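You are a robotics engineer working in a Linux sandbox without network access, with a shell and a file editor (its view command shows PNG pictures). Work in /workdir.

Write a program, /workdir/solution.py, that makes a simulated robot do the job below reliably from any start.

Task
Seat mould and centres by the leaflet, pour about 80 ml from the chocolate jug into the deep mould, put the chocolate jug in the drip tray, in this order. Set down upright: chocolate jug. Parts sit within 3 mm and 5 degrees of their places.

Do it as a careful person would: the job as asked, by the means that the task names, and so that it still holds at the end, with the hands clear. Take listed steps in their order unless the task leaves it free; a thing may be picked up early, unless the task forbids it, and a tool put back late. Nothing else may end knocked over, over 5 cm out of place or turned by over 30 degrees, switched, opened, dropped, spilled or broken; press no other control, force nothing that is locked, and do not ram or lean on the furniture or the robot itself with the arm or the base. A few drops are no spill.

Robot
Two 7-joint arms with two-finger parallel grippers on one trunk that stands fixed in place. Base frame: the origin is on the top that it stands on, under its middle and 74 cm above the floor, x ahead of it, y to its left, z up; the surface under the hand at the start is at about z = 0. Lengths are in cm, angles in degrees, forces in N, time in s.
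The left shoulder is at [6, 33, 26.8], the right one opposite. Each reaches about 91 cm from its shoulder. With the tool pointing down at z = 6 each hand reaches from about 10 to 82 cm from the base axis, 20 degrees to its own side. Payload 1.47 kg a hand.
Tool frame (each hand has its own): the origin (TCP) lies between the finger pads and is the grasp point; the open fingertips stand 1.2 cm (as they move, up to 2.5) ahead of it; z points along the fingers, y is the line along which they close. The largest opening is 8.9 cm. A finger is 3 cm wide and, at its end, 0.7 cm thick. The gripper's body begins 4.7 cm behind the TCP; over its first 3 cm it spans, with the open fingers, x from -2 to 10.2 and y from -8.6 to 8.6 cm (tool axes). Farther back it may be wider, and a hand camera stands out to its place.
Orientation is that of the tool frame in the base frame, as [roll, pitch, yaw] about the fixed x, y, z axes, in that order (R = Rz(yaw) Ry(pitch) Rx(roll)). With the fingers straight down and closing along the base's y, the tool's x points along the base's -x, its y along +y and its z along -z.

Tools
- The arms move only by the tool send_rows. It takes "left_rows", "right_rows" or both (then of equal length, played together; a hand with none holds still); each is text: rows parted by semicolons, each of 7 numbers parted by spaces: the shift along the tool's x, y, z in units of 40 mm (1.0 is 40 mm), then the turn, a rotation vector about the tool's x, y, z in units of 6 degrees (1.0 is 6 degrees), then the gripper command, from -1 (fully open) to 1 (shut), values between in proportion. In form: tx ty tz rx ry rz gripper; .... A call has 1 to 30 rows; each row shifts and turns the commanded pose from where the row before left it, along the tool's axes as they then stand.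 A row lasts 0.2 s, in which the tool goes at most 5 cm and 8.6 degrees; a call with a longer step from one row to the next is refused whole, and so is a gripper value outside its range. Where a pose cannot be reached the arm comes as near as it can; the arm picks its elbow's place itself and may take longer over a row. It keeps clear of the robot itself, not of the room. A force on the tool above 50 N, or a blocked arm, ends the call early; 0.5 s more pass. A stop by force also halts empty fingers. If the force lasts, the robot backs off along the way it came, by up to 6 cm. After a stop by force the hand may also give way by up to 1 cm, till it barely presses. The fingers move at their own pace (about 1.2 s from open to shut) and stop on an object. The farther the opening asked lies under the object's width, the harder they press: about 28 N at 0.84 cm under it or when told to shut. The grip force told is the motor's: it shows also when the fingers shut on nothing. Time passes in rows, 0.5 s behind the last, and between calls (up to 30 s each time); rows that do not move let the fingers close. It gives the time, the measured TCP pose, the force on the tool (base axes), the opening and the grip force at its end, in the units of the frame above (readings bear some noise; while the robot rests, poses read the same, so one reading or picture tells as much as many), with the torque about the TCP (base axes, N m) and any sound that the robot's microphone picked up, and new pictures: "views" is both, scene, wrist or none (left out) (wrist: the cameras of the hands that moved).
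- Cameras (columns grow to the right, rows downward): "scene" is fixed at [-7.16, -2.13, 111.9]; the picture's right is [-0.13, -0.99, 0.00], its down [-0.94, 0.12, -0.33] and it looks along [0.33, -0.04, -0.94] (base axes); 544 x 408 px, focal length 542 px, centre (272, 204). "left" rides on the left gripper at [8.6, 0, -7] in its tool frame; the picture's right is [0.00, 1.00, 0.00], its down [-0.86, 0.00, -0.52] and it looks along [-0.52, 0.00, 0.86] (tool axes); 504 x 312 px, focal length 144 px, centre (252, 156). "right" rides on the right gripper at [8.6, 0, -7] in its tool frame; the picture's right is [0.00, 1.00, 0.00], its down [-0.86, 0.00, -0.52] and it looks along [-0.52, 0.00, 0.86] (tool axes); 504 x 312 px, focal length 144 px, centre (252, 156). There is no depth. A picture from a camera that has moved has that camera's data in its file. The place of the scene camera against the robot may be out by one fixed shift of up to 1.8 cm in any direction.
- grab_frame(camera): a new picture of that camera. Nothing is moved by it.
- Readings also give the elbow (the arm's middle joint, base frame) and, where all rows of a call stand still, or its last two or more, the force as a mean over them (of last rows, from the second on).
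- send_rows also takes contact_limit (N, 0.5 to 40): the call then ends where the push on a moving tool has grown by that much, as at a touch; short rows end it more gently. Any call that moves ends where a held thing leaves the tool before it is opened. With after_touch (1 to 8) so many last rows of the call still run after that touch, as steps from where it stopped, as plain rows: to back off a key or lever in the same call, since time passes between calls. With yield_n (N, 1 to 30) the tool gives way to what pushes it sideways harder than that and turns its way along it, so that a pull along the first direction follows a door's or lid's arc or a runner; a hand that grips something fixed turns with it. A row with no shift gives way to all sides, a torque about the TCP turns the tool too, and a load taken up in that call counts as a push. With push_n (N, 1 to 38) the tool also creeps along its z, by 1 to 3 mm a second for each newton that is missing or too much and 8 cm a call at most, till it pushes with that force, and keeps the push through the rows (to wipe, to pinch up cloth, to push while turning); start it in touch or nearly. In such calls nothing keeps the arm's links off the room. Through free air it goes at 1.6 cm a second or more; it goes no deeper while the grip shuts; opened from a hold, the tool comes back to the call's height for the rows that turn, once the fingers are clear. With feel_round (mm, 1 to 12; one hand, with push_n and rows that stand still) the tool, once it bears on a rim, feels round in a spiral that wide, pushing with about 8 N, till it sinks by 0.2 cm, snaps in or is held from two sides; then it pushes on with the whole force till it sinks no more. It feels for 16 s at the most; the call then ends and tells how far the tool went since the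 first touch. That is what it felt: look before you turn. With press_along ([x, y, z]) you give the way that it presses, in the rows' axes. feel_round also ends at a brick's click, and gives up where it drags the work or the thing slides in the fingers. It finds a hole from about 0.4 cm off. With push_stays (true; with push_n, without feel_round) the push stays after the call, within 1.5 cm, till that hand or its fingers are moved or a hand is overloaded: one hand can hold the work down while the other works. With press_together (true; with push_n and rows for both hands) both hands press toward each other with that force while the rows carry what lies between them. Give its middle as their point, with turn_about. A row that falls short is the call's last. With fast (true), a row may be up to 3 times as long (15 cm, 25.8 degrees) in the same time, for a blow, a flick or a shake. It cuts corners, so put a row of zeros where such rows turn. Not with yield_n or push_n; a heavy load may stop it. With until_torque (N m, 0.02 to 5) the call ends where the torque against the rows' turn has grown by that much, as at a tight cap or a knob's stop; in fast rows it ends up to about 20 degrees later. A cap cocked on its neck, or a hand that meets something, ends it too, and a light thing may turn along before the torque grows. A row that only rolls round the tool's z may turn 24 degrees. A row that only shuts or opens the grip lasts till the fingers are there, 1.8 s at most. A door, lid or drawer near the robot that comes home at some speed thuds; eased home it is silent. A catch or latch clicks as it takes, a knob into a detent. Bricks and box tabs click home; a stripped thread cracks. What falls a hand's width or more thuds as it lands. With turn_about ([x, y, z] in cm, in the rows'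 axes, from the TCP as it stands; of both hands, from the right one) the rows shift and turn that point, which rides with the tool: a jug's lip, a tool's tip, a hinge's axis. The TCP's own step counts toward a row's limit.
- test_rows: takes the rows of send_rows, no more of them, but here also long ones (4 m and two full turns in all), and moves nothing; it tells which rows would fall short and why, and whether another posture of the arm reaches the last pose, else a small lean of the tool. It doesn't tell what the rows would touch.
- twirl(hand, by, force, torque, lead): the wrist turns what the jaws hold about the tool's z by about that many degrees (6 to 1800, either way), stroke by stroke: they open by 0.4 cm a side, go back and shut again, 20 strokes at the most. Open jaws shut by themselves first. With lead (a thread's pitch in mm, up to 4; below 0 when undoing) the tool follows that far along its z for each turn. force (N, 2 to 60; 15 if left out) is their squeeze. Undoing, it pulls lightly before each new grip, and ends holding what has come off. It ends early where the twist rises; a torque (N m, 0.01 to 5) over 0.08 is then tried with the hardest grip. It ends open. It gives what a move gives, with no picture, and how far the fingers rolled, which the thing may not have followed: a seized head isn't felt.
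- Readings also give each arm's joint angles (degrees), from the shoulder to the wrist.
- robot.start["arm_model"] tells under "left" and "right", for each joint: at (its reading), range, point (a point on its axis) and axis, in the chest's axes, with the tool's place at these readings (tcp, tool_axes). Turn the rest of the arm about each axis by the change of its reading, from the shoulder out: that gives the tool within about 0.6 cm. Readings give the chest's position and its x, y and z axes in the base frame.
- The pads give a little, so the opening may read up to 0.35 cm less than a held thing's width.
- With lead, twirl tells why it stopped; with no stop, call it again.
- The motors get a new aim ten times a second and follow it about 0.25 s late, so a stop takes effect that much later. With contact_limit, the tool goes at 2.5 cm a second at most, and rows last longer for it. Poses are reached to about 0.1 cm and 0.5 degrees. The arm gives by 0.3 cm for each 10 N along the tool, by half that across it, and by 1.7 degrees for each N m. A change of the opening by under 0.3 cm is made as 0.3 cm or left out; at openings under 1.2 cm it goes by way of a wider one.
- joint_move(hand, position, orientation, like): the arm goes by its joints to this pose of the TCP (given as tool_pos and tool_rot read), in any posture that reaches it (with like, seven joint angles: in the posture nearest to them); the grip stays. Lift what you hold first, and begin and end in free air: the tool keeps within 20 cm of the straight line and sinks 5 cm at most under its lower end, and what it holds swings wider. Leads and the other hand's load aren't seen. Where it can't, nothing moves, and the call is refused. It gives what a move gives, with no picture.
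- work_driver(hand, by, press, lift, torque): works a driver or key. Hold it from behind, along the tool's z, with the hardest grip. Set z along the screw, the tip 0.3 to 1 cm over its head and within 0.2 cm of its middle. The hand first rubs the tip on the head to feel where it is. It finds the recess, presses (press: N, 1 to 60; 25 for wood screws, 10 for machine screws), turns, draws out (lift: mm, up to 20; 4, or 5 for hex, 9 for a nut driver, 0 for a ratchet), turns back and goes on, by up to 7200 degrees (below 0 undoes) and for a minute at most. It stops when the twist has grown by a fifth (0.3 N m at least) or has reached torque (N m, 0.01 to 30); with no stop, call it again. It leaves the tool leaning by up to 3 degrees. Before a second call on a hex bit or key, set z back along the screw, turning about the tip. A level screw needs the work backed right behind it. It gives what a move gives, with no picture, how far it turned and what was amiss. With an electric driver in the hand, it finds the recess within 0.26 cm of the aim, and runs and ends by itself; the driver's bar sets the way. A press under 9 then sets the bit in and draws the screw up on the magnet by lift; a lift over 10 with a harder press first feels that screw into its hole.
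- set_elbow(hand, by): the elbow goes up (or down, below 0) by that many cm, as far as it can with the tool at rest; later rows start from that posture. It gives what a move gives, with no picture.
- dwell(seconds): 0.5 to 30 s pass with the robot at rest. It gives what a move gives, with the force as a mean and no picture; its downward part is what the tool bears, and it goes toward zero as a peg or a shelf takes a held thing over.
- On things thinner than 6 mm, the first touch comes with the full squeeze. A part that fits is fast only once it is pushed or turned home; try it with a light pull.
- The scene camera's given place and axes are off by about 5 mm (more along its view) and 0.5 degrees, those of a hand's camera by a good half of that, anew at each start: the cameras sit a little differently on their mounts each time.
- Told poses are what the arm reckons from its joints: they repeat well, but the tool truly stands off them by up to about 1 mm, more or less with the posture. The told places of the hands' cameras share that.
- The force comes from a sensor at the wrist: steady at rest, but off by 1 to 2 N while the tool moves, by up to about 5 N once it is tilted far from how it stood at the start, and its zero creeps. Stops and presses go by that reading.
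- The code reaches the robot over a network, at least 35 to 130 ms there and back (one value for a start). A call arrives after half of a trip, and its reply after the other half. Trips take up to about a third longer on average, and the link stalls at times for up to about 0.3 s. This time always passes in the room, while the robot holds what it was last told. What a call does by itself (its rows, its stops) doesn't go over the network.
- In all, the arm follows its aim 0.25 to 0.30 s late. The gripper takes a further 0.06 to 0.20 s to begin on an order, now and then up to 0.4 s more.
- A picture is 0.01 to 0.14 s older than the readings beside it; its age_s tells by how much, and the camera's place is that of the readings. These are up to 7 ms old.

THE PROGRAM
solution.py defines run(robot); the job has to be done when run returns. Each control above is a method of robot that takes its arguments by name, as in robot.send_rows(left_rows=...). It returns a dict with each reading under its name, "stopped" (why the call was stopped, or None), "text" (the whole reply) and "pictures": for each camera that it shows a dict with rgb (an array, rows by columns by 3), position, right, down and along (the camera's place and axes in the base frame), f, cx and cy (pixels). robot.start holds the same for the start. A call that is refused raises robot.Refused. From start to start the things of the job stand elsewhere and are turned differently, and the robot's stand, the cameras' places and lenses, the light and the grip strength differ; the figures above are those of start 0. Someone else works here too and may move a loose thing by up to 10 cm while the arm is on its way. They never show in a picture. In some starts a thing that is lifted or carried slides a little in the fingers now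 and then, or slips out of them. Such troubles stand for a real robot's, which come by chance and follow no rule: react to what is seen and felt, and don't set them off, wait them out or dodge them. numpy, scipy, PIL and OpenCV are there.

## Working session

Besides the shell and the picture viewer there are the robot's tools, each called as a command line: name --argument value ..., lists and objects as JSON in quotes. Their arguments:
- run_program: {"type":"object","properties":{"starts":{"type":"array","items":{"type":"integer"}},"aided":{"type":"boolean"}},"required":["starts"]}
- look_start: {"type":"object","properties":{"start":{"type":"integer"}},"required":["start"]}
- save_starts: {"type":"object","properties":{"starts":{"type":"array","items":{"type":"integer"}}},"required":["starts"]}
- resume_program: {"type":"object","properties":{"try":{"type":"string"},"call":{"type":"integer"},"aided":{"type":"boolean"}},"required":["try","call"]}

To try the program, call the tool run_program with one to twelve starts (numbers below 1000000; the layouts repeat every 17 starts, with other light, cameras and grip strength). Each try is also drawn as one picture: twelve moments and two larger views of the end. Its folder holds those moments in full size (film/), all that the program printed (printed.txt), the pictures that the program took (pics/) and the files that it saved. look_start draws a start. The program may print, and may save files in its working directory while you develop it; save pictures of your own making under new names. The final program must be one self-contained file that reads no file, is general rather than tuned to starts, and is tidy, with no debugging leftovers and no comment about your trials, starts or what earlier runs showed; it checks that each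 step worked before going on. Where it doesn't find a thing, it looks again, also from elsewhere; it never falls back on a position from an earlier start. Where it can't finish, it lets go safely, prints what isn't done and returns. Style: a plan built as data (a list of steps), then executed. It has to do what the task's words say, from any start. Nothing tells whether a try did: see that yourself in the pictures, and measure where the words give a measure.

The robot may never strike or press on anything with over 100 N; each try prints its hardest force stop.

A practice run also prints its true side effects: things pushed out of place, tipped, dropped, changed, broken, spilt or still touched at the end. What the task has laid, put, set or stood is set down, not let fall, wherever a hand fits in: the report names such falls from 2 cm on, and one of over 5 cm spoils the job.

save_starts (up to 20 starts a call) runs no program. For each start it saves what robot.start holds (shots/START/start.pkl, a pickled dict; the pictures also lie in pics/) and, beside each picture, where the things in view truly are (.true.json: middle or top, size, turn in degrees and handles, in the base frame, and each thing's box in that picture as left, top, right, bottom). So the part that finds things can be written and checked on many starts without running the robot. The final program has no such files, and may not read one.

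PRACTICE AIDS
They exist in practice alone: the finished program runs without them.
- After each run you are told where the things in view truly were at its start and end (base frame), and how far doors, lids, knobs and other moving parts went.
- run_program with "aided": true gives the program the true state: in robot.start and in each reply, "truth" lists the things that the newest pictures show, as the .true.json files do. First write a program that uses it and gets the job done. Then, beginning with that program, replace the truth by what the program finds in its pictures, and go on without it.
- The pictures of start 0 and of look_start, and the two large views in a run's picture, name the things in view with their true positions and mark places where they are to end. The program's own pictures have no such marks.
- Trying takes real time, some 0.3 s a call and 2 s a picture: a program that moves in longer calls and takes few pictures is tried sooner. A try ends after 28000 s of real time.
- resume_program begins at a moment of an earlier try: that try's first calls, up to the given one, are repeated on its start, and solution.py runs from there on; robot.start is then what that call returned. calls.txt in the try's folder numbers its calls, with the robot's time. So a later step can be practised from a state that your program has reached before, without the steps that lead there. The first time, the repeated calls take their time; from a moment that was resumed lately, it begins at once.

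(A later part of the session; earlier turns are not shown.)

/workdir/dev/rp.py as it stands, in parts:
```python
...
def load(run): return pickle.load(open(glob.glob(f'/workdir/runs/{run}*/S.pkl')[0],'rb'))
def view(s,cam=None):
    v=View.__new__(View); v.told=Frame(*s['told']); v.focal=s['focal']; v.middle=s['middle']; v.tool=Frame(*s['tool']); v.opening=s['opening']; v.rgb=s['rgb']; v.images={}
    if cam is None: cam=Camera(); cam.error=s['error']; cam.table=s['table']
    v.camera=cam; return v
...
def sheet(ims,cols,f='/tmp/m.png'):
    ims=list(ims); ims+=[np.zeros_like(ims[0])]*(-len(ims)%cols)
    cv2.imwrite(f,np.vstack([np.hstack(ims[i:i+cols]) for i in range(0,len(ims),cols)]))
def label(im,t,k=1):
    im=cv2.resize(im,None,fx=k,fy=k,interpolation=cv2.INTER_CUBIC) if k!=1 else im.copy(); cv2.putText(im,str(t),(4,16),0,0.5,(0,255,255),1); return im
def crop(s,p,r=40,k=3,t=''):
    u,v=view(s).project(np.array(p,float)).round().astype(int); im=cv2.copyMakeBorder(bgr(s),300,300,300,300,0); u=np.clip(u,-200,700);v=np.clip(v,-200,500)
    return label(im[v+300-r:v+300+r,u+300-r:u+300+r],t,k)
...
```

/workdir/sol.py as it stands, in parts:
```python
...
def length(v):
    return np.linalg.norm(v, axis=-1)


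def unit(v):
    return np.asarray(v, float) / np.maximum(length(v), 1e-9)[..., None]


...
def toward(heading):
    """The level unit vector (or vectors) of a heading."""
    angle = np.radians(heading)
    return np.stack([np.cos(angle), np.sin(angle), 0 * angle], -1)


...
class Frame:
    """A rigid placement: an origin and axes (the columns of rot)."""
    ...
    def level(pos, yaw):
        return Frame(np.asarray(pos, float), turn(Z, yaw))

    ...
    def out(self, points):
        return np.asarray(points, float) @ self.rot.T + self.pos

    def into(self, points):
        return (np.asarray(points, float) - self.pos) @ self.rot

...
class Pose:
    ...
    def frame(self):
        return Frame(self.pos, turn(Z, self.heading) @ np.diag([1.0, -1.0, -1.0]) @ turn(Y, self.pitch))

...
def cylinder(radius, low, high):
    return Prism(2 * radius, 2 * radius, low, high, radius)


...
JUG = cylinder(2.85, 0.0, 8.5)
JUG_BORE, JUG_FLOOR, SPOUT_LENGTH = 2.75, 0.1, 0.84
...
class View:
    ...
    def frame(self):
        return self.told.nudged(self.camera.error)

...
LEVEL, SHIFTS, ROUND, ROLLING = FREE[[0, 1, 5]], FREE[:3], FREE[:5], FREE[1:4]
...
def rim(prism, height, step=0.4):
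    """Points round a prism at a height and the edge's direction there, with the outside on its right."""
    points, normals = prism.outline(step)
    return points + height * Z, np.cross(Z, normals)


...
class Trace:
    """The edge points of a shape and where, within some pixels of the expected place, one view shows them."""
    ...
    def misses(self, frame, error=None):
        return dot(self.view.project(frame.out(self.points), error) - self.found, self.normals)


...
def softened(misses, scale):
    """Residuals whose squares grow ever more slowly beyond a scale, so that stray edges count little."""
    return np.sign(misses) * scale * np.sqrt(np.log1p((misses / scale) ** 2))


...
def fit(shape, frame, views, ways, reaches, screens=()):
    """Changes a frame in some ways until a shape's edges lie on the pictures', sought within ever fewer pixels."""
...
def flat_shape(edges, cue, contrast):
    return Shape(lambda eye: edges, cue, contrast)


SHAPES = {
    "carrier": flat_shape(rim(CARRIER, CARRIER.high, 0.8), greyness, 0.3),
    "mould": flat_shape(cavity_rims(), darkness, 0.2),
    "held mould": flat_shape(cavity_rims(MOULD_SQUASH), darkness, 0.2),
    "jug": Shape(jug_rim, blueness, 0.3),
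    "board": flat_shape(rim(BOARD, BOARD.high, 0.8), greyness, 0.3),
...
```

run_program --starts '[307,310,314,317,318,320,321,322]' --aided true

```text
start 307: the program ran to its end; ended at 314 s after 202 calls; force stops 0; side effects: none; picture: runs/039_start307/film.png
truly, at the start (base frame, cm): steel carrier middle [27.8, -8.6, 0.7], turned 170.0 degrees; deep mould middle [48.8, -34.1, 3.0], turned -89.0 degrees; marshmallow centre middle [22.7, 33.8, 1.8], turned -74.0 degrees; biscuit centre middle [27.7, 35.3, 1.8], turned -74.0 degrees; marzipan centre middle [34.6, 43.0, 1.0], turned 10.0 degrees; biscuit centre middle [32.7, 31.0, 1.8], turned -95.0 degrees; marzipan centre middle [60.2, 20.1, 1.0], turned 32.0 degrees; marshmallow centre middle [24.1, 28.8, 1.8], turned -74.0 degrees; marshmallow centre middle [25.5, 23.8, 1.8], turned -74.0 degrees; marzipan centre middle [36.7, 27.7, 1.8], turned 47.0 degrees; biscuit centre middle [31.2, 21.6, 1.8], turned 42.0 degrees; marzipan centre middle [46.3, -1.0, 1.0], turned -177.0 degrees; biscuit centre middle [42.7, 10.5, 1.0], turned 117.0 degrees; marshmallow centre middle [26.2, 16.0, 1.8], turned 142.0 degrees; chocolate jug middle [35.2, -27.1, 4.3], turned -128.0 degrees; drip tray top [27.4, -47.9, 0.4], turned -114.0 degrees
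truly, at the end (base frame, cm): steel carrier middle [27.8, -8.6, 0.7], turned 170.0 degrees; deep mould middle [27.8, -8.6, 1.5], turned -10.0 degrees; marshmallow centre middle [22.7, 33.8, 1.8], turned -74.0 degrees; biscuit centre middle [27.7, 35.3, 1.8], turned -74.0 degrees; marzipan centre middle [34.6, 43.0, 1.0], turned 10.0 degrees; biscuit centre middle [32.7, 31.0, 1.8], turned -95.0 degrees; marzipan centre middle [60.2, 20.1, 1.0], turned 32.0 degrees; marshmallow centre middle [24.1, 28.8, 1.8], turned -74.0 degrees; marshmallow centre middle [25.5, 23.8, 1.8], turned -74.0 degrees; marzipan centre middle [36.7, 27.7, 1.8], turned 47.0 degrees; biscuit centre middle [31.2, 21.6, 1.8], turned 42.0 degrees; marzipan centre middle [46.3, -1.0, 1.0], turned -177.0 degrees; biscuit centre middle [42.7, 10.5, 1.0], turned 117.0 degrees; marshmallow centre middle [26.2, 16.0, 1.8], turned 142.0 degrees; chocolate jug middle [27.5, -48.7, 4.7], turned -94.0 degrees; drip tray top [27.4, -47.9, 0.4], turned -114.0 degrees
TILT 87

start 310: the program ran to its end; ended at 279 s after 172 calls; force stops 0; side effects: none; picture: runs/039_start310/film.png
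truly, at the start (base frame, cm): steel carrier middle [41.8, 2.7, 0.7], turned -107.0 degrees; deep mould middle [45.9, -30.5, 3.0], turned -94.0 degrees; marshmallow centre middle [28.9, 44.8, 1.0], turned 87.0 degrees; biscuit centre middle [44.5, 46.0, 1.8], turned -103.0 degrees; marzipan centre middle [52.4, 43.7, 1.8], turned -108.0 degrees; biscuit centre middle [43.7, 39.4, 1.8], turned -38.0 degrees; marzipan centre middle [48.4, 39.8, 1.8], turned -103.0 degrees; marshmallow centre middle [21.4, 30.6, 1.0], turned 128.0 degrees; marshmallow centre middle [31.2, 37.4, 1.0], turned -96.0 degrees; marzipan centre middle [45.7, 34.0, 1.8], turned -31.0 degrees; biscuit centre middle [42.2, 35.9, 1.8], turned -103.0 degrees; marzipan centre middle [46.0, 29.6, 1.8], turned -103.0 degrees; biscuit centre middle [41.0, 30.8, 1.8], turned -103.0 degrees; marshmallow centre middle [25.5, 7.8, 1.0], turned -126.0 degrees; chocolate jug middle [22.1, -20.4, 4.3], turned 140.0 degrees; drip tray top [28.4, -36.9, 0.4], turned -82.0 degrees
truly, at the end (base frame, cm): steel carrier middle [41.8, 2.7, 0.7], turned -107.0 degrees; deep mould middle [41.9, 2.7, 1.5], turned -107.0 degrees; marshmallow centre middle [28.9, 44.8, 1.0], turned 87.0 degrees; biscuit centre middle [44.5, 46.0, 1.8], turned -103.0 degrees; marzipan centre middle [52.4, 43.7, 1.8], turned -108.0 degrees; biscuit centre middle [43.7, 39.4, 1.8], turned -38.0 degrees; marzipan centre middle [48.4, 39.8, 1.8], turned -103.0 degrees; marshmallow centre middle [21.4, 30.6, 1.0], turned 128.0 degrees; marshmallow centre middle [31.2, 37.4, 1.0], turned -96.0 degrees; marzipan centre middle [45.7, 34.0, 1.8], turned -31.0 degrees; biscuit centre middle [42.2, 35.9, 1.8], turned -103.0 degrees;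 marzipan centre middle [46.0, 29.6, 1.8], turned -103.0 degrees; biscuit centre middle [41.0, 30.8, 1.8], turned -103.0 degrees; marshmallow centre middle [25.5, 7.8, 1.0], turned -126.0 degrees; chocolate jug middle [28.0, -36.4, 4.7], turned 137.0 degrees; drip tray top [28.4, -36.9, 0.4], turned -82.0 degrees
TILT 89.9

start 314: the program ran to its end; ended at 619 s after 364 calls; force stops 0; side effects: none; picture: runs/039_start314/film.png
truly, at the start (base frame, cm): steel carrier middle [50.8, -1.1, 0.7], turned -110.0 degrees; deep mould middle [79.9, 11.4, 3.0], turned -5.0 degrees; marshmallow centre middle [8.8, -3.0, 1.3], turned -146.0 degrees; biscuit centre middle [7.1, 13.6, 1.0], turned 143.0 degrees; marzipan centre middle [13.0, 17.8, 1.0], turned 89.0 degrees; biscuit centre middle [17.1, 4.4, 1.8], turned -28.0 degrees; marzipan centre middle [24.2, 25.0, 1.0], turned 109.0 degrees; marshmallow centre middle [17.5, -12.7, 1.0], turned 77.0 degrees; marshmallow centre middle [23.6, -0.2, 1.8], turned 0.0 degrees; marzipan centre middle [21.4, 17.2, 1.0], turned -101.0 degrees; biscuit centre middle [21.0, 4.7, 1.8], turned -86.0 degrees; marzipan centre middle [28.9, 7.8, 1.8], turned 46.0 degrees; biscuit centre middle [33.8, 9.9, 1.0], turned 33.0 degrees; marshmallow centre middle [29.1, -10.7, 1.0], turned 99.0 degrees; chocolate jug middle [70.6, -6.1, 4.3], turned 108.0 degrees; drip tray top [90.9, -11.1, 0.4], turned 29.0 degrees
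truly, at the end (base frame, cm): steel carrier middle [50.8, -1.1, 0.7], turned -110.0 degrees; deep mould middle [50.9, -1.2, 1.5], turned -110.0 degrees; marshmallow centre middle [8.8, -3.0, 1.3], turned -146.0 degrees; biscuit centre middle [7.1, 13.6, 1.0], turned 143.0 degrees; marzipan centre middle [13.0, 17.8, 1.0], turned 89.0 degrees; biscuit centre middle [17.1, 4.4, 1.8], turned -28.0 degrees; marzipan centre middle [24.2, 25.0, 1.0], turned 109.0 degrees; marshmallow centre middle [17.5, -12.7, 1.0], turned 77.0 degrees; marshmallow centre middle [23.6, -0.2, 1.8], turned 0.0 degrees; marzipan centre middle [21.4, 17.2, 1.0], turned -101.0 degrees; biscuit centre middle [21.0, 4.7, 1.8], turned -86.0 degrees; marzipan centre middle [28.9, 7.8, 1.8], turned 46.0 degrees; biscuit centre middle [33.8, 9.9, 1.0], turned 33.0 degrees; marshmallow centre middle [29.1, -10.7, 1.0], turned 99.0 degrees; chocolate jug middle [89.9, -11.7, 4.7], turned -14.0 degrees; drip tray top [90.9, -11.1, 0.4], turned 29.0 degrees
TILT 87
pour: the jug has slid in the hand
pour: the jug has slid in the hand
tray: the jug has slid in the hand
tray: the jug has slid in the hand

start 317: the program ran to its end; ended at 303 s after 205 calls; force stops 0; side effects: none; picture: runs/039_start317/film.png
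truly, at the start (base frame, cm): steel carrier middle [20.7, 3.4, 0.7], turned -5.0 degrees; deep mould middle [41.7, -27.4, 3.0], turned -89.0 degrees; marshmallow centre middle [22.6, 39.6, 1.8], turned -97.0 degrees; biscuit centre middle [29.1, 41.2, 1.8], turned -117.0 degrees; marzipan centre middle [48.7, 43.3, 1.0], turned 4.0 degrees; biscuit centre middle [25.5, 34.5, 1.8], turned -146.0 degrees; marzipan centre middle [33.3, 35.1, 1.8], turned -129.0 degrees; marshmallow centre middle [20.4, 35.1, 1.8], turned -17.0 degrees; marshmallow centre middle [21.3, 29.3, 1.8], turned -97.0 degrees; marzipan centre middle [52.3, 29.3, 1.0], turned 111.0 degrees; biscuit centre middle [26.4, 28.6, 1.8], turned -97.0 degrees; marzipan centre middle [43.1, 30.8, 1.0], turned 162.0 degrees; biscuit centre middle [25.8, 23.5, 1.8], turned -97.0 degrees; marshmallow centre middle [20.6, 24.1, 1.8], turned -97.0 degrees; chocolate jug middle [23.5, -16.6, 4.3], turned 111.0 degrees; drip tray top [20.1, -36.3, 0.4], turned -95.0 degrees
truly, at the end (base frame, cm): steel carrier middle [20.7, 3.4, 0.7], turned -5.0 degrees; deep mould middle [20.7, 3.4, 1.5], turned -5.0 degrees; marshmallow centre middle [22.6, 39.6, 1.8], turned -97.0 degrees; biscuit centre middle [29.1, 41.2, 1.8], turned -117.0 degrees; marzipan centre middle [48.7, 43.3, 1.0], turned 4.0 degrees; biscuit centre middle [25.5, 34.5, 1.8], turned -146.0 degrees; marzipan centre middle [33.3, 35.1, 1.8], turned -129.0 degrees; marshmallow centre middle [20.4, 35.1, 1.8], turned -17.0 degrees; marshmallow centre middle [21.3, 29.3, 1.8], turned -97.0 degrees; marzipan centre middle [52.3, 29.3, 1.0], turned 111.0 degrees; biscuit centre middle [26.4, 28.6, 1.8], turned -97.0 degrees; marzipan centre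 middle [43.1, 30.8, 1.0], turned 162.0 degrees; biscuit centre middle [25.8, 23.5, 1.8], turned -97.0 degrees; marshmallow centre middle [20.6, 24.1, 1.8], turned -97.0 degrees; chocolate jug middle [20.7, -35.8, 4.7], turned 42.0 degrees; drip tray top [20.1, -36.3, 0.4], turned -95.0 degrees
TILT 89.9

start 318: the program ran to its end; ended at 343 s after 228 calls; force stops 0; side effects: none; picture: runs/039_start318/film.png
truly, at the start (base frame, cm): steel carrier middle [35.7, 7.8, 0.7], turned 2.0 degrees; deep mould middle [48.8, -29.3, 3.0], turned -84.0 degrees; marshmallow centre middle [14.3, 39.8, 1.0], turned 143.0 degrees; biscuit centre middle [39.1, 52.8, 1.0], turned -67.0 degrees; marzipan centre middle [53.4, 40.6, 1.8], turned -99.0 degrees; biscuit centre middle [43.0, 35.2, 1.8], turned -86.0 degrees; marzipan centre middle [47.8, 35.6, 1.8], turned 119.0 degrees; marshmallow centre middle [21.5, 29.1, 1.0], turned -31.0 degrees; marshmallow centre middle [26.8, 35.9, 1.0], turned -156.0 degrees; marzipan centre middle [48.1, 29.5, 1.8], turned -109.0 degrees; biscuit centre middle [43.1, 31.1, 1.8], turned -109.0 degrees; marzipan centre middle [45.9, 22.6, 1.8], turned 34.0 degrees; biscuit centre middle [41.5, 26.2, 1.8], turned -109.0 degrees; marshmallow centre middle [34.9, 26.7, 1.8], turned 36.0 degrees; chocolate jug middle [23.3, -16.2, 4.3], turned -139.0 degrees; drip tray top [26.2, -34.4, 0.4], turned -129.0 degrees
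truly, at the end (base frame, cm): steel carrier middle [35.7, 7.8, 0.7], turned 2.0 degrees; deep mould middle [35.6, 7.9, 1.5], turned 2.0 degrees; marshmallow centre middle [14.3, 39.8, 1.0], turned 143.0 degrees; biscuit centre middle [39.1, 52.8, 1.0], turned -67.0 degrees; marzipan centre middle [53.4, 40.6, 1.8], turned -99.0 degrees; biscuit centre middle [43.0, 35.2, 1.8], turned -86.0 degrees; marzipan centre middle [47.8, 35.6, 1.8], turned 119.0 degrees; marshmallow centre middle [21.5, 29.1, 1.0], turned -31.0 degrees; marshmallow centre middle [26.8, 35.9, 1.0], turned -156.0 degrees; marzipan centre middle [48.1, 29.5, 1.8], turned -109.0 degrees; biscuit centre middle [43.1, 31.1, 1.8], turned -109.0 degrees; marzipan centre middle [45.9, 22.6, 1.8], turned 34.0 degrees; biscuit centre middle [41.5, 26.2, 1.8], turned -109.0 degrees; marshmallow centre middle [34.9, 26.7, 1.8], turned 36.0 degrees; chocolate jug middle [26.0, -33.7, 4.7], turned 107.0 degrees; drip tray top [26.3, -34.4, 0.4], turned -129.0 degrees
TILT 85

start 320: the program ran to its end; ended at 391 s after 259 calls; force stops 0; side effects: none; picture: runs/039_start320/film.png
truly, at the start (base frame, cm): steel carrier middle [26.2, -2.3, 0.7], turned 7.0 degrees; deep mould middle [46.1, -28.0, 3.0], turned -99.0 degrees; marshmallow centre middle [38.5, 44.1, 1.0], turned 86.0 degrees; biscuit centre middle [32.2, 36.5, 1.8], turned 81.0 degrees; marzipan centre middle [52.0, 34.1, 1.0], turned 97.0 degrees; biscuit centre middle [33.9, 31.6, 1.8], turned -22.0 degrees; marzipan centre middle [37.2, 29.3, 1.8], turned -89.0 degrees; marshmallow centre middle [23.4, 37.5, 1.0], turned -116.0 degrees; marshmallow centre middle [22.5, 29.2, 1.8], turned 39.0 degrees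; marzipan centre middle [47.8, 29.5, 1.0], turned -137.0 degrees; biscuit centre middle [30.7, 23.6, 1.8], turned 42.0 degrees; marzipan centre middle [30.1, 14.8, 1.8], turned 81.0 degrees; biscuit centre middle [23.6, 20.3, 1.8], turned -95.0 degrees; marshmallow centre middle [15.5, 22.9, 1.0], turned 59.0 degrees; chocolate jug middle [24.9, -23.4, 4.3], turned 47.0 degrees; drip tray top [21.5, -42.2, 0.4], turned -62.0 degrees
truly, at the end (base frame, cm): steel carrier middle [26.2, -2.3, 0.7], turned 7.0 degrees; deep mould middle [26.3, -2.2, 1.5], turned 7.0 degrees; marshmallow centre middle [38.5, 44.1, 1.0], turned 86.0 degrees; biscuit centre middle [32.2, 36.5, 1.8], turned 81.0 degrees; marzipan centre middle [52.0, 34.1, 1.0], turned 97.0 degrees; biscuit centre middle [33.9, 31.6, 1.8], turned -22.0 degrees; marzipan centre middle [37.2, 29.3, 1.8], turned -89.0 degrees; marshmallow centre middle [23.4, 37.5, 1.0], turned -116.0 degrees; marshmallow centre middle [22.5, 29.2, 1.8], turned 39.0 degrees; marzipan centre middle [47.8, 29.5, 1.0], turned -137.0 degrees; biscuit centre middle [30.7, 23.6, 1.8], turned 42.0 degrees; marzipan centre middle [30.1, 14.8, 1.8], turned 81.0 degrees; biscuit centre middle [23.6, 20.3, 1.8], turned -95.0 degrees; marshmallow centre middle [15.5, 22.9, 1.0], turned 59.0 degrees; chocolate jug middle [22.0, -41.7, 4.7], turned 41.0 degrees; drip tray top [21.5, -42.2, 0.4], turned -62.0 degrees
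TILT 78
tray: the jug has slid in the hand

start 321: the program ran to its end; ended at 299 s after 198 calls; force stops 0; side effects: none; picture: runs/039_start321/film.png
truly, at the start (base frame, cm): steel carrier middle [21.8, -6.8, 0.7], turned -161.0 degrees; deep mould middle [45.1, -33.0, 3.0], turned -90.0 degrees; marshmallow centre middle [45.2, 36.2, 1.0], turned -173.0 degrees; biscuit centre middle [34.8, 43.1, 1.0], turned -174.0 degrees; marzipan centre middle [54.2, 30.4, 1.8], turned 8.0 degrees; biscuit centre middle [48.2, 24.3, 1.8], turned 103.0 degrees; marzipan centre middle [55.3, 22.5, 1.8], turned 150.0 degrees; marshmallow centre middle [16.5, 30.2, 1.0], turned 26.0 degrees; marshmallow centre middle [25.3, 12.3, 1.0], turned -15.0 degrees; marzipan centre middle [54.5, 18.4, 1.8], turned 108.0 degrees; biscuit centre middle [49.6, 20.2, 1.8], turned -147.0 degrees; marzipan centre middle [53.6, 11.1, 1.8], turned 57.0 degrees; biscuit centre middle [33.7, 11.2, 1.0], turned -146.0 degrees; marshmallow centre middle [23.7, 19.1, 1.0], turned -70.0 degrees; chocolate jug middle [31.3, -25.5, 4.3], turned 106.0 degrees; drip tray top [23.2, -42.2, 0.4], turned -103.0 degrees
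truly, at the end (base frame, cm): steel carrier middle [21.8, -6.8, 0.7], turned -161.0 degrees; deep mould middle [21.8, -6.7, 1.5], turned 19.0 degrees; marshmallow centre middle [45.2, 36.2, 1.0], turned -173.0 degrees; biscuit centre middle [34.8, 43.1, 1.0], turned -174.0 degrees; marzipan centre middle [54.2, 30.4, 1.8], turned 8.0 degrees; biscuit centre middle [48.2, 24.3, 1.8], turned 103.0 degrees; marzipan centre middle [55.3, 22.5, 1.8], turned 150.0 degrees; marshmallow centre middle [16.5, 30.2, 1.0], turned 26.0 degrees; marshmallow centre middle [25.3, 12.3, 1.0], turned -15.0 degrees; marzipan centre middle [54.5, 18.4, 1.8], turned 108.0 degrees; biscuit centre middle [49.6, 20.2, 1.8], turned -147.0 degrees; marzipan centre middle [53.6, 11.1, 1.8], turned 57.0 degrees; biscuit centre middle [33.7, 11.2, 1.0], turned -146.0 degrees; marshmallow centre middle [23.7, 19.1, 1.0], turned -70.0 degrees; chocolate jug middle [23.1, -41.5, 4.7], turned 103.0 degrees; drip tray top [23.2, -42.2, 0.4], turned -103.0 degrees
TILT 82

start 322: the program ran to its end; ended at 287 s after 195 calls; force stops 0; side effects: none; picture: runs/039_start322/film.png
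truly, at the start (base frame, cm): steel carrier middle [28.1, -4.0, 0.7], turned 4.0 degrees; deep mould middle [41.4, -31.9, 3.0], turned -86.0 degrees; marshmallow centre middle [26.3, 43.4, 1.0], turned -171.0 degrees; biscuit centre middle [30.5, 38.3, 1.8], turned -83.0 degrees; marzipan centre middle [36.8, 44.7, 1.0], turned -168.0 degrees; biscuit centre middle [31.1, 33.1, 1.8], turned -83.0 degrees; marzipan centre middle [44.7, 25.9, 1.0], turned 6.0 degrees; marshmallow centre middle [23.1, 29.4, 1.8], turned -100.0 degrees; marshmallow centre middle [28.5, 24.8, 1.8], turned 109.0 degrees; marzipan centre middle [49.5, 24.8, 1.0], turned -153.0 degrees; biscuit centre middle [31.7, 27.9, 1.8], turned -83.0 degrees; marzipan centre middle [40.5, 8.8, 1.0], turned 99.0 degrees; biscuit centre middle [44.4, 3.1, 1.0], turned -147.0 degrees; marshmallow centre middle [33.4, 10.0, 1.0], turned -96.0 degrees; chocolate jug middle [21.5, -23.4, 4.3], turned 59.0 degrees; drip tray top [23.5, -38.7, 0.4], turned -61.0 degrees
truly, at the end (base frame, cm): steel carrier middle [28.1, -4.0, 0.7], turned 4.0 degrees; deep mould middle [28.0, -4.0, 1.5], turned 4.0 degrees; marshmallow centre middle [26.3, 43.4, 1.0], turned -171.0 degrees; biscuit centre middle [30.5, 38.3, 1.8], turned -83.0 degrees; marzipan centre middle [36.8, 44.7, 1.0], turned -168.0 degrees; biscuit centre middle [31.1, 33.1, 1.8], turned -83.0 degrees; marzipan centre middle [44.7, 25.9, 1.0], turned 6.0 degrees; marshmallow centre middle [23.1, 29.4, 1.8], turned -100.0 degrees; marshmallow centre middle [28.5, 24.8, 1.8], turned 109.0 degrees; marzipan centre middle [49.5, 24.8, 1.0], turned -153.0 degrees; biscuit centre middle [31.7, 27.9, 1.8], turned -83.0 degrees; marzipan centre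 middle [40.5, 8.8, 1.0], turned 99.0 degrees; biscuit centre middle [44.4, 3.1, 1.0], turned -147.0 degrees; marshmallow centre middle [33.4, 10.0, 1.0], turned -96.0 degrees; chocolate jug middle [23.8, -38.0, 4.7], turned 73.0 degrees; drip tray top [23.5, -38.7, 0.4], turned -61.0 degrees
TILT 78
```

```bash
cd /workdir
./py - <<'E'
from rp import *
ims=[]
for run in ('039_start307','039_start314','039_start320','039_start317'):
    S=load(run)
    for tag in ('full 9 0 0','full 9 2.2 0','full 6.5 0 0','rest 9 0 0','rest 9 2.2 0','rest 6.5 0 0'):
        s=next((s for s in S if s['tag']==tag),None)
        if s is None: ims.append(np.zeros((170,170,3),np.uint8)); continue
        j=[t for t in s['things'] if t[0]=='jug'][0]
        im=crop(s,Frame(j[1],j[2]).out([0,0,8.5]),68,1); im=np.clip(255*(im/130.)**0.75,0,255).astype(np.uint8)
        ims.append(label(cv2.resize(im,(170,170),interpolation=cv2.INTER_CUBIC),run[-3:]+' '+tag))
sheet(ims,6)
E
grep -h "TILT\|WEIGH\|gauge\|no room" runs/039_*/log.txt | cut -c1-60 | tr '\n' ';' | tr -s ' '
```

```text
 122.6 TILT 87; 180.2 gauge 109.48224506072016; 185.6 WEIGH [-0.35, 0.72, -1.32]; 241.0 gauge 5.149856931262865; 245.9 WEIGH [-0.15, 0.67, -0.39]; 95.0 no room 9 2.2 0; 95.0 no room 9 0 2.2; 98.3 no room 6.5 0 0; 98.3 no room 6.5 1.8 0; 108.4 TILT 89.9; 163.2 gauge 89.97387591313286; 167.9 WEIGH [-0.24, 0.01, -2.05]; 219.8 gauge 0.0; 224.0 WEIGH [-0.11, 0.14, -0.84]; 266.1 no room 9 0 0; 266.1 no room 9 2.2 0; 266.1 no room 9 0 2.2; 269.7 no room 6.5 0 0; 269.7 no room 6.5 1.8 0; 119.2 no room 9 0 0; 119.2 no room 9 2.2 0; 124.6 no room 6.5 0 0; 124.6 no room 6.5 1.8 0; 134.6 TILT 87; 246.1 gauge None; 251.5 WEIGH [-0.11, 0.62, -1.66]; 407.3 gauge 9.922500563342266; 411.6 WEIGH [-0.37, 0.43, -0.79]; 121.2 TILT 89.9; 176.2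 gauge 100.58885442697107; 181.6 WEIGH [-0.1, -0.07, -2.16]; 231.2 gauge None; 235.4 WEIGH [0.02, 0.14, -0.94]; 292.2 no room 9 0 -2.2; 299.2 no room 13 3 0; 118.8 TILT 85; 220.5 gauge 92.02758004561646; 225.3 WEIGH [0.09, 0.42, -1.63]; 276.0 gauge 5.601213012264108; 280.2 WEIGH [0.33, 0.39, -0.77]; 330.7 no room 9 0 -2.2; 96.2 no room 9 2.2 0; 102.8 no room 6.5 1.8 0; 111.7 TILT 78; 180.7 gauge 98.09049504357661; 185.7 WEIGH [0.74, 0.49, -1.65]; 237.1 gauge 46.25583392816772; 241.1 WEIGH [0.77, 0.38, -0.97]; 379.1 no room 9 0 -2.2; 123.8 TILT 82; 175.8 gauge 98.9409403503615; 181.1 WEIGH [-0.74, -0.28, -1.56]; 231.7 gauge 29.436831462423772; 236.1 WEIGH [-0.88, -0.36, -0.82]; 283.9 no room 9 0 2.2; 285.9 no room 9 0 -2.2; 96.1 no room 9 2.2 0; 101.0 no room 6.5 0 0; 101.0 no room 6.5 1.8 0; 110.7 TILT 78; 166.8 gauge 91.68773834539519; 172.4 WEIGH [0.07, -0.23, -1.7]; 220.2 gauge 26.131433618480383; 224.3 WEIGH [0.32, 0.28, -1.1]; 270.9 no room 9 0 2.2;
```

View /tmp/m.png

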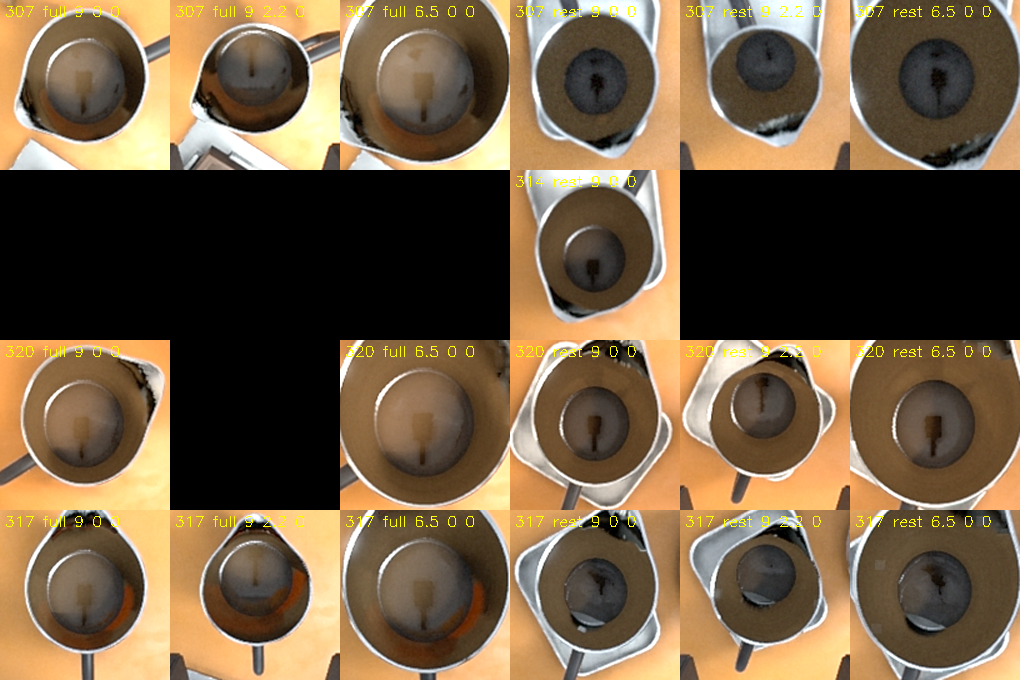

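```bash
cd /workdir && cat > dev/lev.py <<'E'
from rp import *
import re
def rimfit(s):
    j=[t for t in s['things'] if t[0]=='jug'][0]; v=view(s)
    return v,fit(SHAPES['jug'],Frame(j[1],j[2]),[v],SHIFTS,(8,5,3,2))
def hue(c): return np.log((c[...,2]+0.12)/(c[...,0]+0.06))
def disc(v,jug,cue,contrast,R=JUG_BORE):
    eye,(points,directions)=jug.into(v.frame.pos),rim(cylinder(R,0,0),0,0.15); L=[]
    for height in np.arange(0.0,JUG.high-2,0.75):
        mouth=points+(JUG.high-height)/(eye[2]-height)*(eye-height*Z-points); shown=length(mouth[:,:2])<JUG_BORE-0.2
        shape=flat_shape((points[shown],directions[shown]),cue,contrast)
        F=fit(shape,jug@Frame.level(height*Z,0),[v],SHIFTS,(5,3,2,2)); m=jug.into(F.frame.pos)
        if F.count>25 and length(m[:2])<0.8 and abs(m[2]-height)<1: L.append((F.support,*m,F.count))
    return max(L) if L else (0,np.nan,np.nan,np.nan,0)
if __name__=='__main__':
  for d in sorted(glob.glob('runs/039_*')):
    run=os.path.basename(d); S=load(run); T=re.search(r'TILT (\S+)',open(d+'/log.txt').read())[1]
    for k in ('full','rest'):
        V=[(s['tag'][5:],*rimfit(s)) for s in S if s['tag'].startswith(k)]
        print(run[-3:],k,T,[s['hand'] for s in S if s['tag'].startswith(k)][0],'rim z',np.array([F.frame.pos[2] for _,v,F in V]))
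        for cue,c in ((lack_of_brown,0.045),(hue,0.2)):
            R=np.array([disc(v,F.frame,cue,c) for _,v,F in V]); print('   ',cue.__name__[:4],R[:,3],f'med {np.nanmedian(R[:,3]):.2f} sup {R[:,0].min():.2f}')
E
./py dev/lev.py
```

```text
307 full 87 left rim z [-0.02 -0.01  0.02 -0.02 -0.01  0.02  0.08  0.05 -0.04 -0.04 -0.06]
    lack [4.22 4.19 4.19 4.19 4.21 4.17 4.16 4.16 4.24 3.96 4.14] med 4.19 sup 0.52
    hue [4.2  4.18 4.21 4.19 4.21 4.14 4.17 4.15 4.14 3.96 4.14] med 4.17 sup 0.86
307 rest 87 right rim z [0.34 0.41 0.29 0.26 0.33 0.37 0.38 0.41 0.21 0.34 0.21]
    lack [0.56 0.5  0.72 0.87 0.76 0.76 0.74 0.78 0.73 0.33 0.68] med 0.73 sup 0.93
    hue [-0.    0.14  0.24  0.47  0.25  0.36  0.43  0.48 -0.12 -0.34  0.15] med 0.24 sup 0.83
310 full 89.9 left rim z [-0.02 -0.06 -0.07 -0.02 -0.1  -0.05 -0.08]
    lack [4.15 4.18 4.27 4.19 4.39 4.03 4.11] med 4.18 sup 0.62
    hue [3.97 4.09 4.1  4.14 3.98 3.6  4.1 ] med 4.09 sup 0.75
310 rest 89.9 left rim z [0.31 0.3  0.37 0.25 0.31 0.27]
    lack [0.33 0.39 0.4  0.1  0.23 0.27] med 0.30 sup 0.84
    hue [-0.22 -0.14 -0.07 -0.77 -0.85 -0.25] med -0.24 sup 0.81
314 full 87 left rim z [ 0.05  0.05  0.05  0.08  0.    0.03 -0.04]
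    lack [4.24 4.22 4.27 4.21 4.33 4.55 4.55] med 4.27 sup 0.74
    hue [3.95 3.99 4.02 4.04 3.81 3.97 4.09] med 3.99 sup 0.81
314 rest 87 right rim z [0.34 0.34 0.39 0.25]
    lack [0.97 0.96 0.93 0.85] med 0.94 sup 0.99
    hue [0.56 0.61 0.62 0.7 ] med 0.61 sup 0.88
317 full 89.9 left rim z [-0.02  0.02 -0.02  0.01 -0.01  0.    0.02  0.02 -0.05 -0.01 -0.11]
    lack [4.25 4.2  4.24 4.23 4.25 4.21 4.2  4.22 4.37 3.93 4.28] med 4.23 sup 0.59
    hue [4.1  4.23 4.15 4.14 4.19 4.16 4.15 4.16 4.13 3.35 4.23] med 4.15 sup 0.87
317 rest 89.9 left rim z [0.36 0.4  0.36 0.4  0.42 0.44 0.45 0.3  0.3 ]
    lack [0.81 0.74 0.71 0.85 0.84 0.79 0.84 0.84 0.77] med 0.81 sup 0.78
    hue [ 0.23  0.24  0.46  0.16  0.57  0.38  0.3   0.14 -0.04] med 0.24 sup 0.74
318 full 85 left rim z [-0.01  0.01 -0.03  0.02  0.    0.01  0.06  0.06 -0.06 -0.02 -0.07]
    lack [4.18 4.13 4.17 4.17 4.18 4.17 4.11 4.17 4.22 4.04 4.16] med 4.17 sup 0.49
    hue [4.17 4.14 4.16 4.13 4.17 4.16 4.11 4.14 4.22 3.85 3.89] med 4.14 sup 0.86
318 rest 85 left rim z [0.38 0.42 0.37 0.4  0.41 0.42 0.42 0.35 0.46 0.4 ]
    lack [0.61 0.62 0.65 0.71 0.95 0.88 0.96 0.81 0.67 0.86] med 0.76 sup 0.86
    hue [-0.06  0.    0.22  0.35  0.36  0.34  0.63 -0.04 -0.25  0.3 ] med 0.26 sup 0.80
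320 full 78 left rim z [ 0.   -0.01 -0.02 -0.   -0.02  0.02 -0.06 -0.03 -0.05]
    lack [4.12 4.09 4.14 4.16 4.14 4.14 4.16 4.1  4.15] med 4.14 sup 0.81
    hue [3.85 3.97 3.95 3.92 3.95 4.01 3.77 3.05 3.82] med 3.92 sup 0.69
320 rest 78 left rim z [0.36 0.4  0.34 0.36 0.42 0.44 0.4  0.34 0.37 0.34]
    lack [1.82 1.79 1.76 1.83 1.81 1.81 1.84 1.76 1.83 1.91] med 1.82 sup 0.97
    hue [1.43 1.41 1.38 1.56 1.5  1.51 1.61 1.22 1.34 1.57] med 1.46 sup 0.86
321 full 82 left rim z [-0.03  0.02  0.02 -0.03 -0.01  0.02  0.04  0.03 -0.06  0.   -0.14]
    lack [4.22 4.15 4.18 4.2  4.21 4.19 4.15 4.18 4.37 4.05 4.28] med 4.19 sup 0.90
    hue [3.88 3.67 3.89 3.83 3.98 3.94 3.98 3.97 3.85 3.75 3.87] med 3.88 sup 0.69
321 rest 82 left rim z [0.39 0.44 0.41 0.42 0.4  0.39 0.44 0.49 0.4 ]
    lack [1.35 1.29 1.3  1.32 1.26 1.3  1.21 1.05 1.23] med 1.29 sup 0.95
    hue [0.95 0.9  0.82 0.91 1.02 0.92 0.6  0.49 0.68] med 0.90 sup 0.84
322 full 78 left rim z [ 0.04  0.03  0.01  0.04  0.04 -0.03 -0.   -0.05]
    lack [4.12 4.04 4.   4.17 4.08 4.15 4.07 3.66] med 4.08 sup 0.58
    hue [4.07 4.02 4.16 4.04 4.12 4.12 3.64 4.23] med 4.09 sup 0.78
322 rest 78 left rim z [0.43 0.42 0.44 0.44 0.46 0.47 0.48 0.37 0.35 0.36]
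    lack [1.53 1.56 1.55 1.51 1.53 1.53 1.53 1.6  1.7  1.74] med 1.54 sup 0.98
    hue [1.13 1.16 1.26 1.09 1.2  1.23 1.22 0.98 1.24 1.36] med 1.21 sup 0.88
```

```bash
cd /workdir && cat > dev/lev2.py <<'E'
from lev import *
def joint(V,cue,c,h0,free_bias=True):
    p=np.array([0,0,h0,JUG_BORE,0.])
    ang=np.arange(0,360,3.); U=toward(ang); Dn=np.cross(Z,U)
    for reach in (4,2.5,2,2):
        TR=[]
        for v,jug in V:
            eye=jug.into(v.frame.pos); P=U*p[3]+p[:3]
            mouth=P+(JUG.high-p[2])/(eye[2]-p[2])*(eye-P); shown=length(mouth[:,:2])<JUG_BORE-0.25
            t=Trace(v,flat_shape((P[shown],Dn[shown]),cue,c),jug,reach); t.U=unit((t.points-p[:3])); TR.append((t,jug))
        def res(q):
            out=[]
            for t,jug in TR:
                t.points=t.U*q[3]+q[:3]; out.append(t.weights*softened(t.misses(jug)+q[4]*free_bias,reach/4))
            return np.concatenate(out+[[q[4]*0.01]])
        p=least_squares(res,p,method='lm').x
    return p
if __name__=='__main__':
  for d in sorted(glob.glob('runs/039_*')):
    run=os.path.basename(d); S=load(run); T=re.search(r'TILT (\S+)',open(d+'/log.txt').read())[1]
    for k in ('full','rest'):
        V=[(v,F.frame) for v,F in (rimfit(s) for s in S if s['tag'].startswith(k))]
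        h0=np.nanmedian([disc(v,f,lack_of_brown,0.045)[3] for v,f in V[:3]])
        print(run[-3:],k,T,len(V),*[joint(V,cue,c,h0,fb) for cue,c in ((lack_of_brown,0.045),(hue,0.2)) for fb in (0,)])
E
./py dev/lev2.py
```

```text
307 full 87 11 [-0.01 -0.01  4.03  2.79  0.  ] [-0.02 -0.02  3.94  2.81  0.  ]
307 rest 87 11 [-0.01  0.02  0.67  2.76  0.  ] [-0.01  0.03  0.72  2.68  0.  ]
310 full 89.9 7 [ 0.03 -0.01  4.01  2.8   0.  ] [ 0.06 -0.01  3.97  2.77  0.  ]
310 rest 89.9 6 [-0.01  0.    0.63  2.7   0.  ] [-0.01  0.    0.5   2.63  0.  ]
314 full 87 7 [-0.03  0.01  4.13  2.78  0.  ] [-0.04  0.03  4.07  2.73  0.  ]
314 rest 87 4 [-0.02 -0.04  0.72  2.79  0.  ] [-0.07 -0.13  0.48  2.77  0.  ]
317 full 89.9 11 [0.02 0.02 4.13 2.77 0.  ] [0.03 0.02 4.02 2.78 0.  ]
317 rest 89.9 9 [0.03 0.02 0.93 2.73 0.  ] [0.02 0.01 1.1  2.61 0.  ]
318 full 85 11 [ 0.   -0.01  3.99  2.79  0.  ] [0.01 0.01 3.99 2.79 0.  ]
318 rest 85 10 [-0.01 -0.01  0.9   2.74  0.  ] [-0.03 -0.01  0.89  2.64  0.  ]
320 full 78 9 [-0.   -0.01  4.05  2.77  0.  ] [-0.02  0.05  4.01  2.73  0.  ]
320 rest 78 10 [-0.02  0.01  1.74  2.77  0.  ] [-0.04  0.09  1.7   2.71  0.  ]
321 full 82 11 [0.02 0.   4.13 2.76 0.  ] [0.05 0.03 4.12 2.71 0.  ]
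321 rest 82 9 [0.02 0.01 1.22 2.76 0.  ] [0.06 0.06 1.25 2.69 0.  ]
322 full 78 8 [-0.01  0.01  4.03  2.76  0.  ] [0.02 0.02 3.98 2.77 0.  ]
322 rest 78 10 [0.01 0.02 1.42 2.77 0.  ] [0.04 0.09 1.39 2.71 0.  ]
```

```bash
cd /workdir && ./py - <<'E'
from rp import *
ims=[]
for run in ('039_start317','039_start310','039_start307','039_start318'):
    S=load(run); L=[s for s in S if s['tag'].startswith('rest')]
    for s in [L[0],L[len(L)//2],L[-4]]:
        j=[t for t in s['things'] if t[0]=='jug'][0]
        im=crop(s,Frame(j[1],j[2]).out([0,0,0.5]),36,1); im=np.clip(255*(im/150.)**0.75,0,255).astype(np.uint8)
        ims.append(label(cv2.resize(im,(250,250),interpolation=cv2.INTER_CUBIC),run[-3:]+' '+s['tag']))
sheet([ims[i] for i in (0,3,6,9,1,4,7,10,2,5,8,11)],4)
E
grep "sight" runs/039_start317/log.txt | tail -22 | awk '{print $1,$NF}' | tr '\n' ';'; grep "dwell" runs/039_start3{07,17,10}/log.txt | grep "p-[3-9]" | cut -c1-120
```

```text
251.0 sight_jug<_sjw<check_jug;251.0 t1;253.5 sight_jug<_sjw<check_jug;253.5 t1;256.0 sight_jug<_sjw<check_jug;256.0 t0;258.5 sight_jug<_sjw<check_jug;258.5 t0;261.0 sight_jug<_sjw<check_jug;261.0 t0;263.6 sight_jug<_sjw<check_jug;263.6 t1;266.2 sight_jug<_sjw<check_jug;266.2 t0;268.8 sight_jug<_sjw<check_jug;268.8 t1;271.5 sight_jug<_sjw<check_jug;271.5 t0;273.4 sight_jug<_sjw<check_jug;273.4 t1;277.3 sight_jug<_sjw<measure_jug;277.3 t0;runs/039_start307/log.txt: 219.8   #133 dwell r [29.75 -9.71 11.34] h148 p-62 q o5.55 g26.4 F[-1.0, -0.7, -2.2]   
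runs/039_start317/log.txt: 213.3   #131 dwell l [21.83  4.97 11.88] h-124 p-65 q o5.58 g26.9 F[-0.2, 0.0, -1.1]   
runs/039_start310/log.txt: 201.1   #113 dwell l [40.16  2.1  11.92] h20 p-65 q o5.61 g26.8 F[0.1, 0.3, -1.3]   
```

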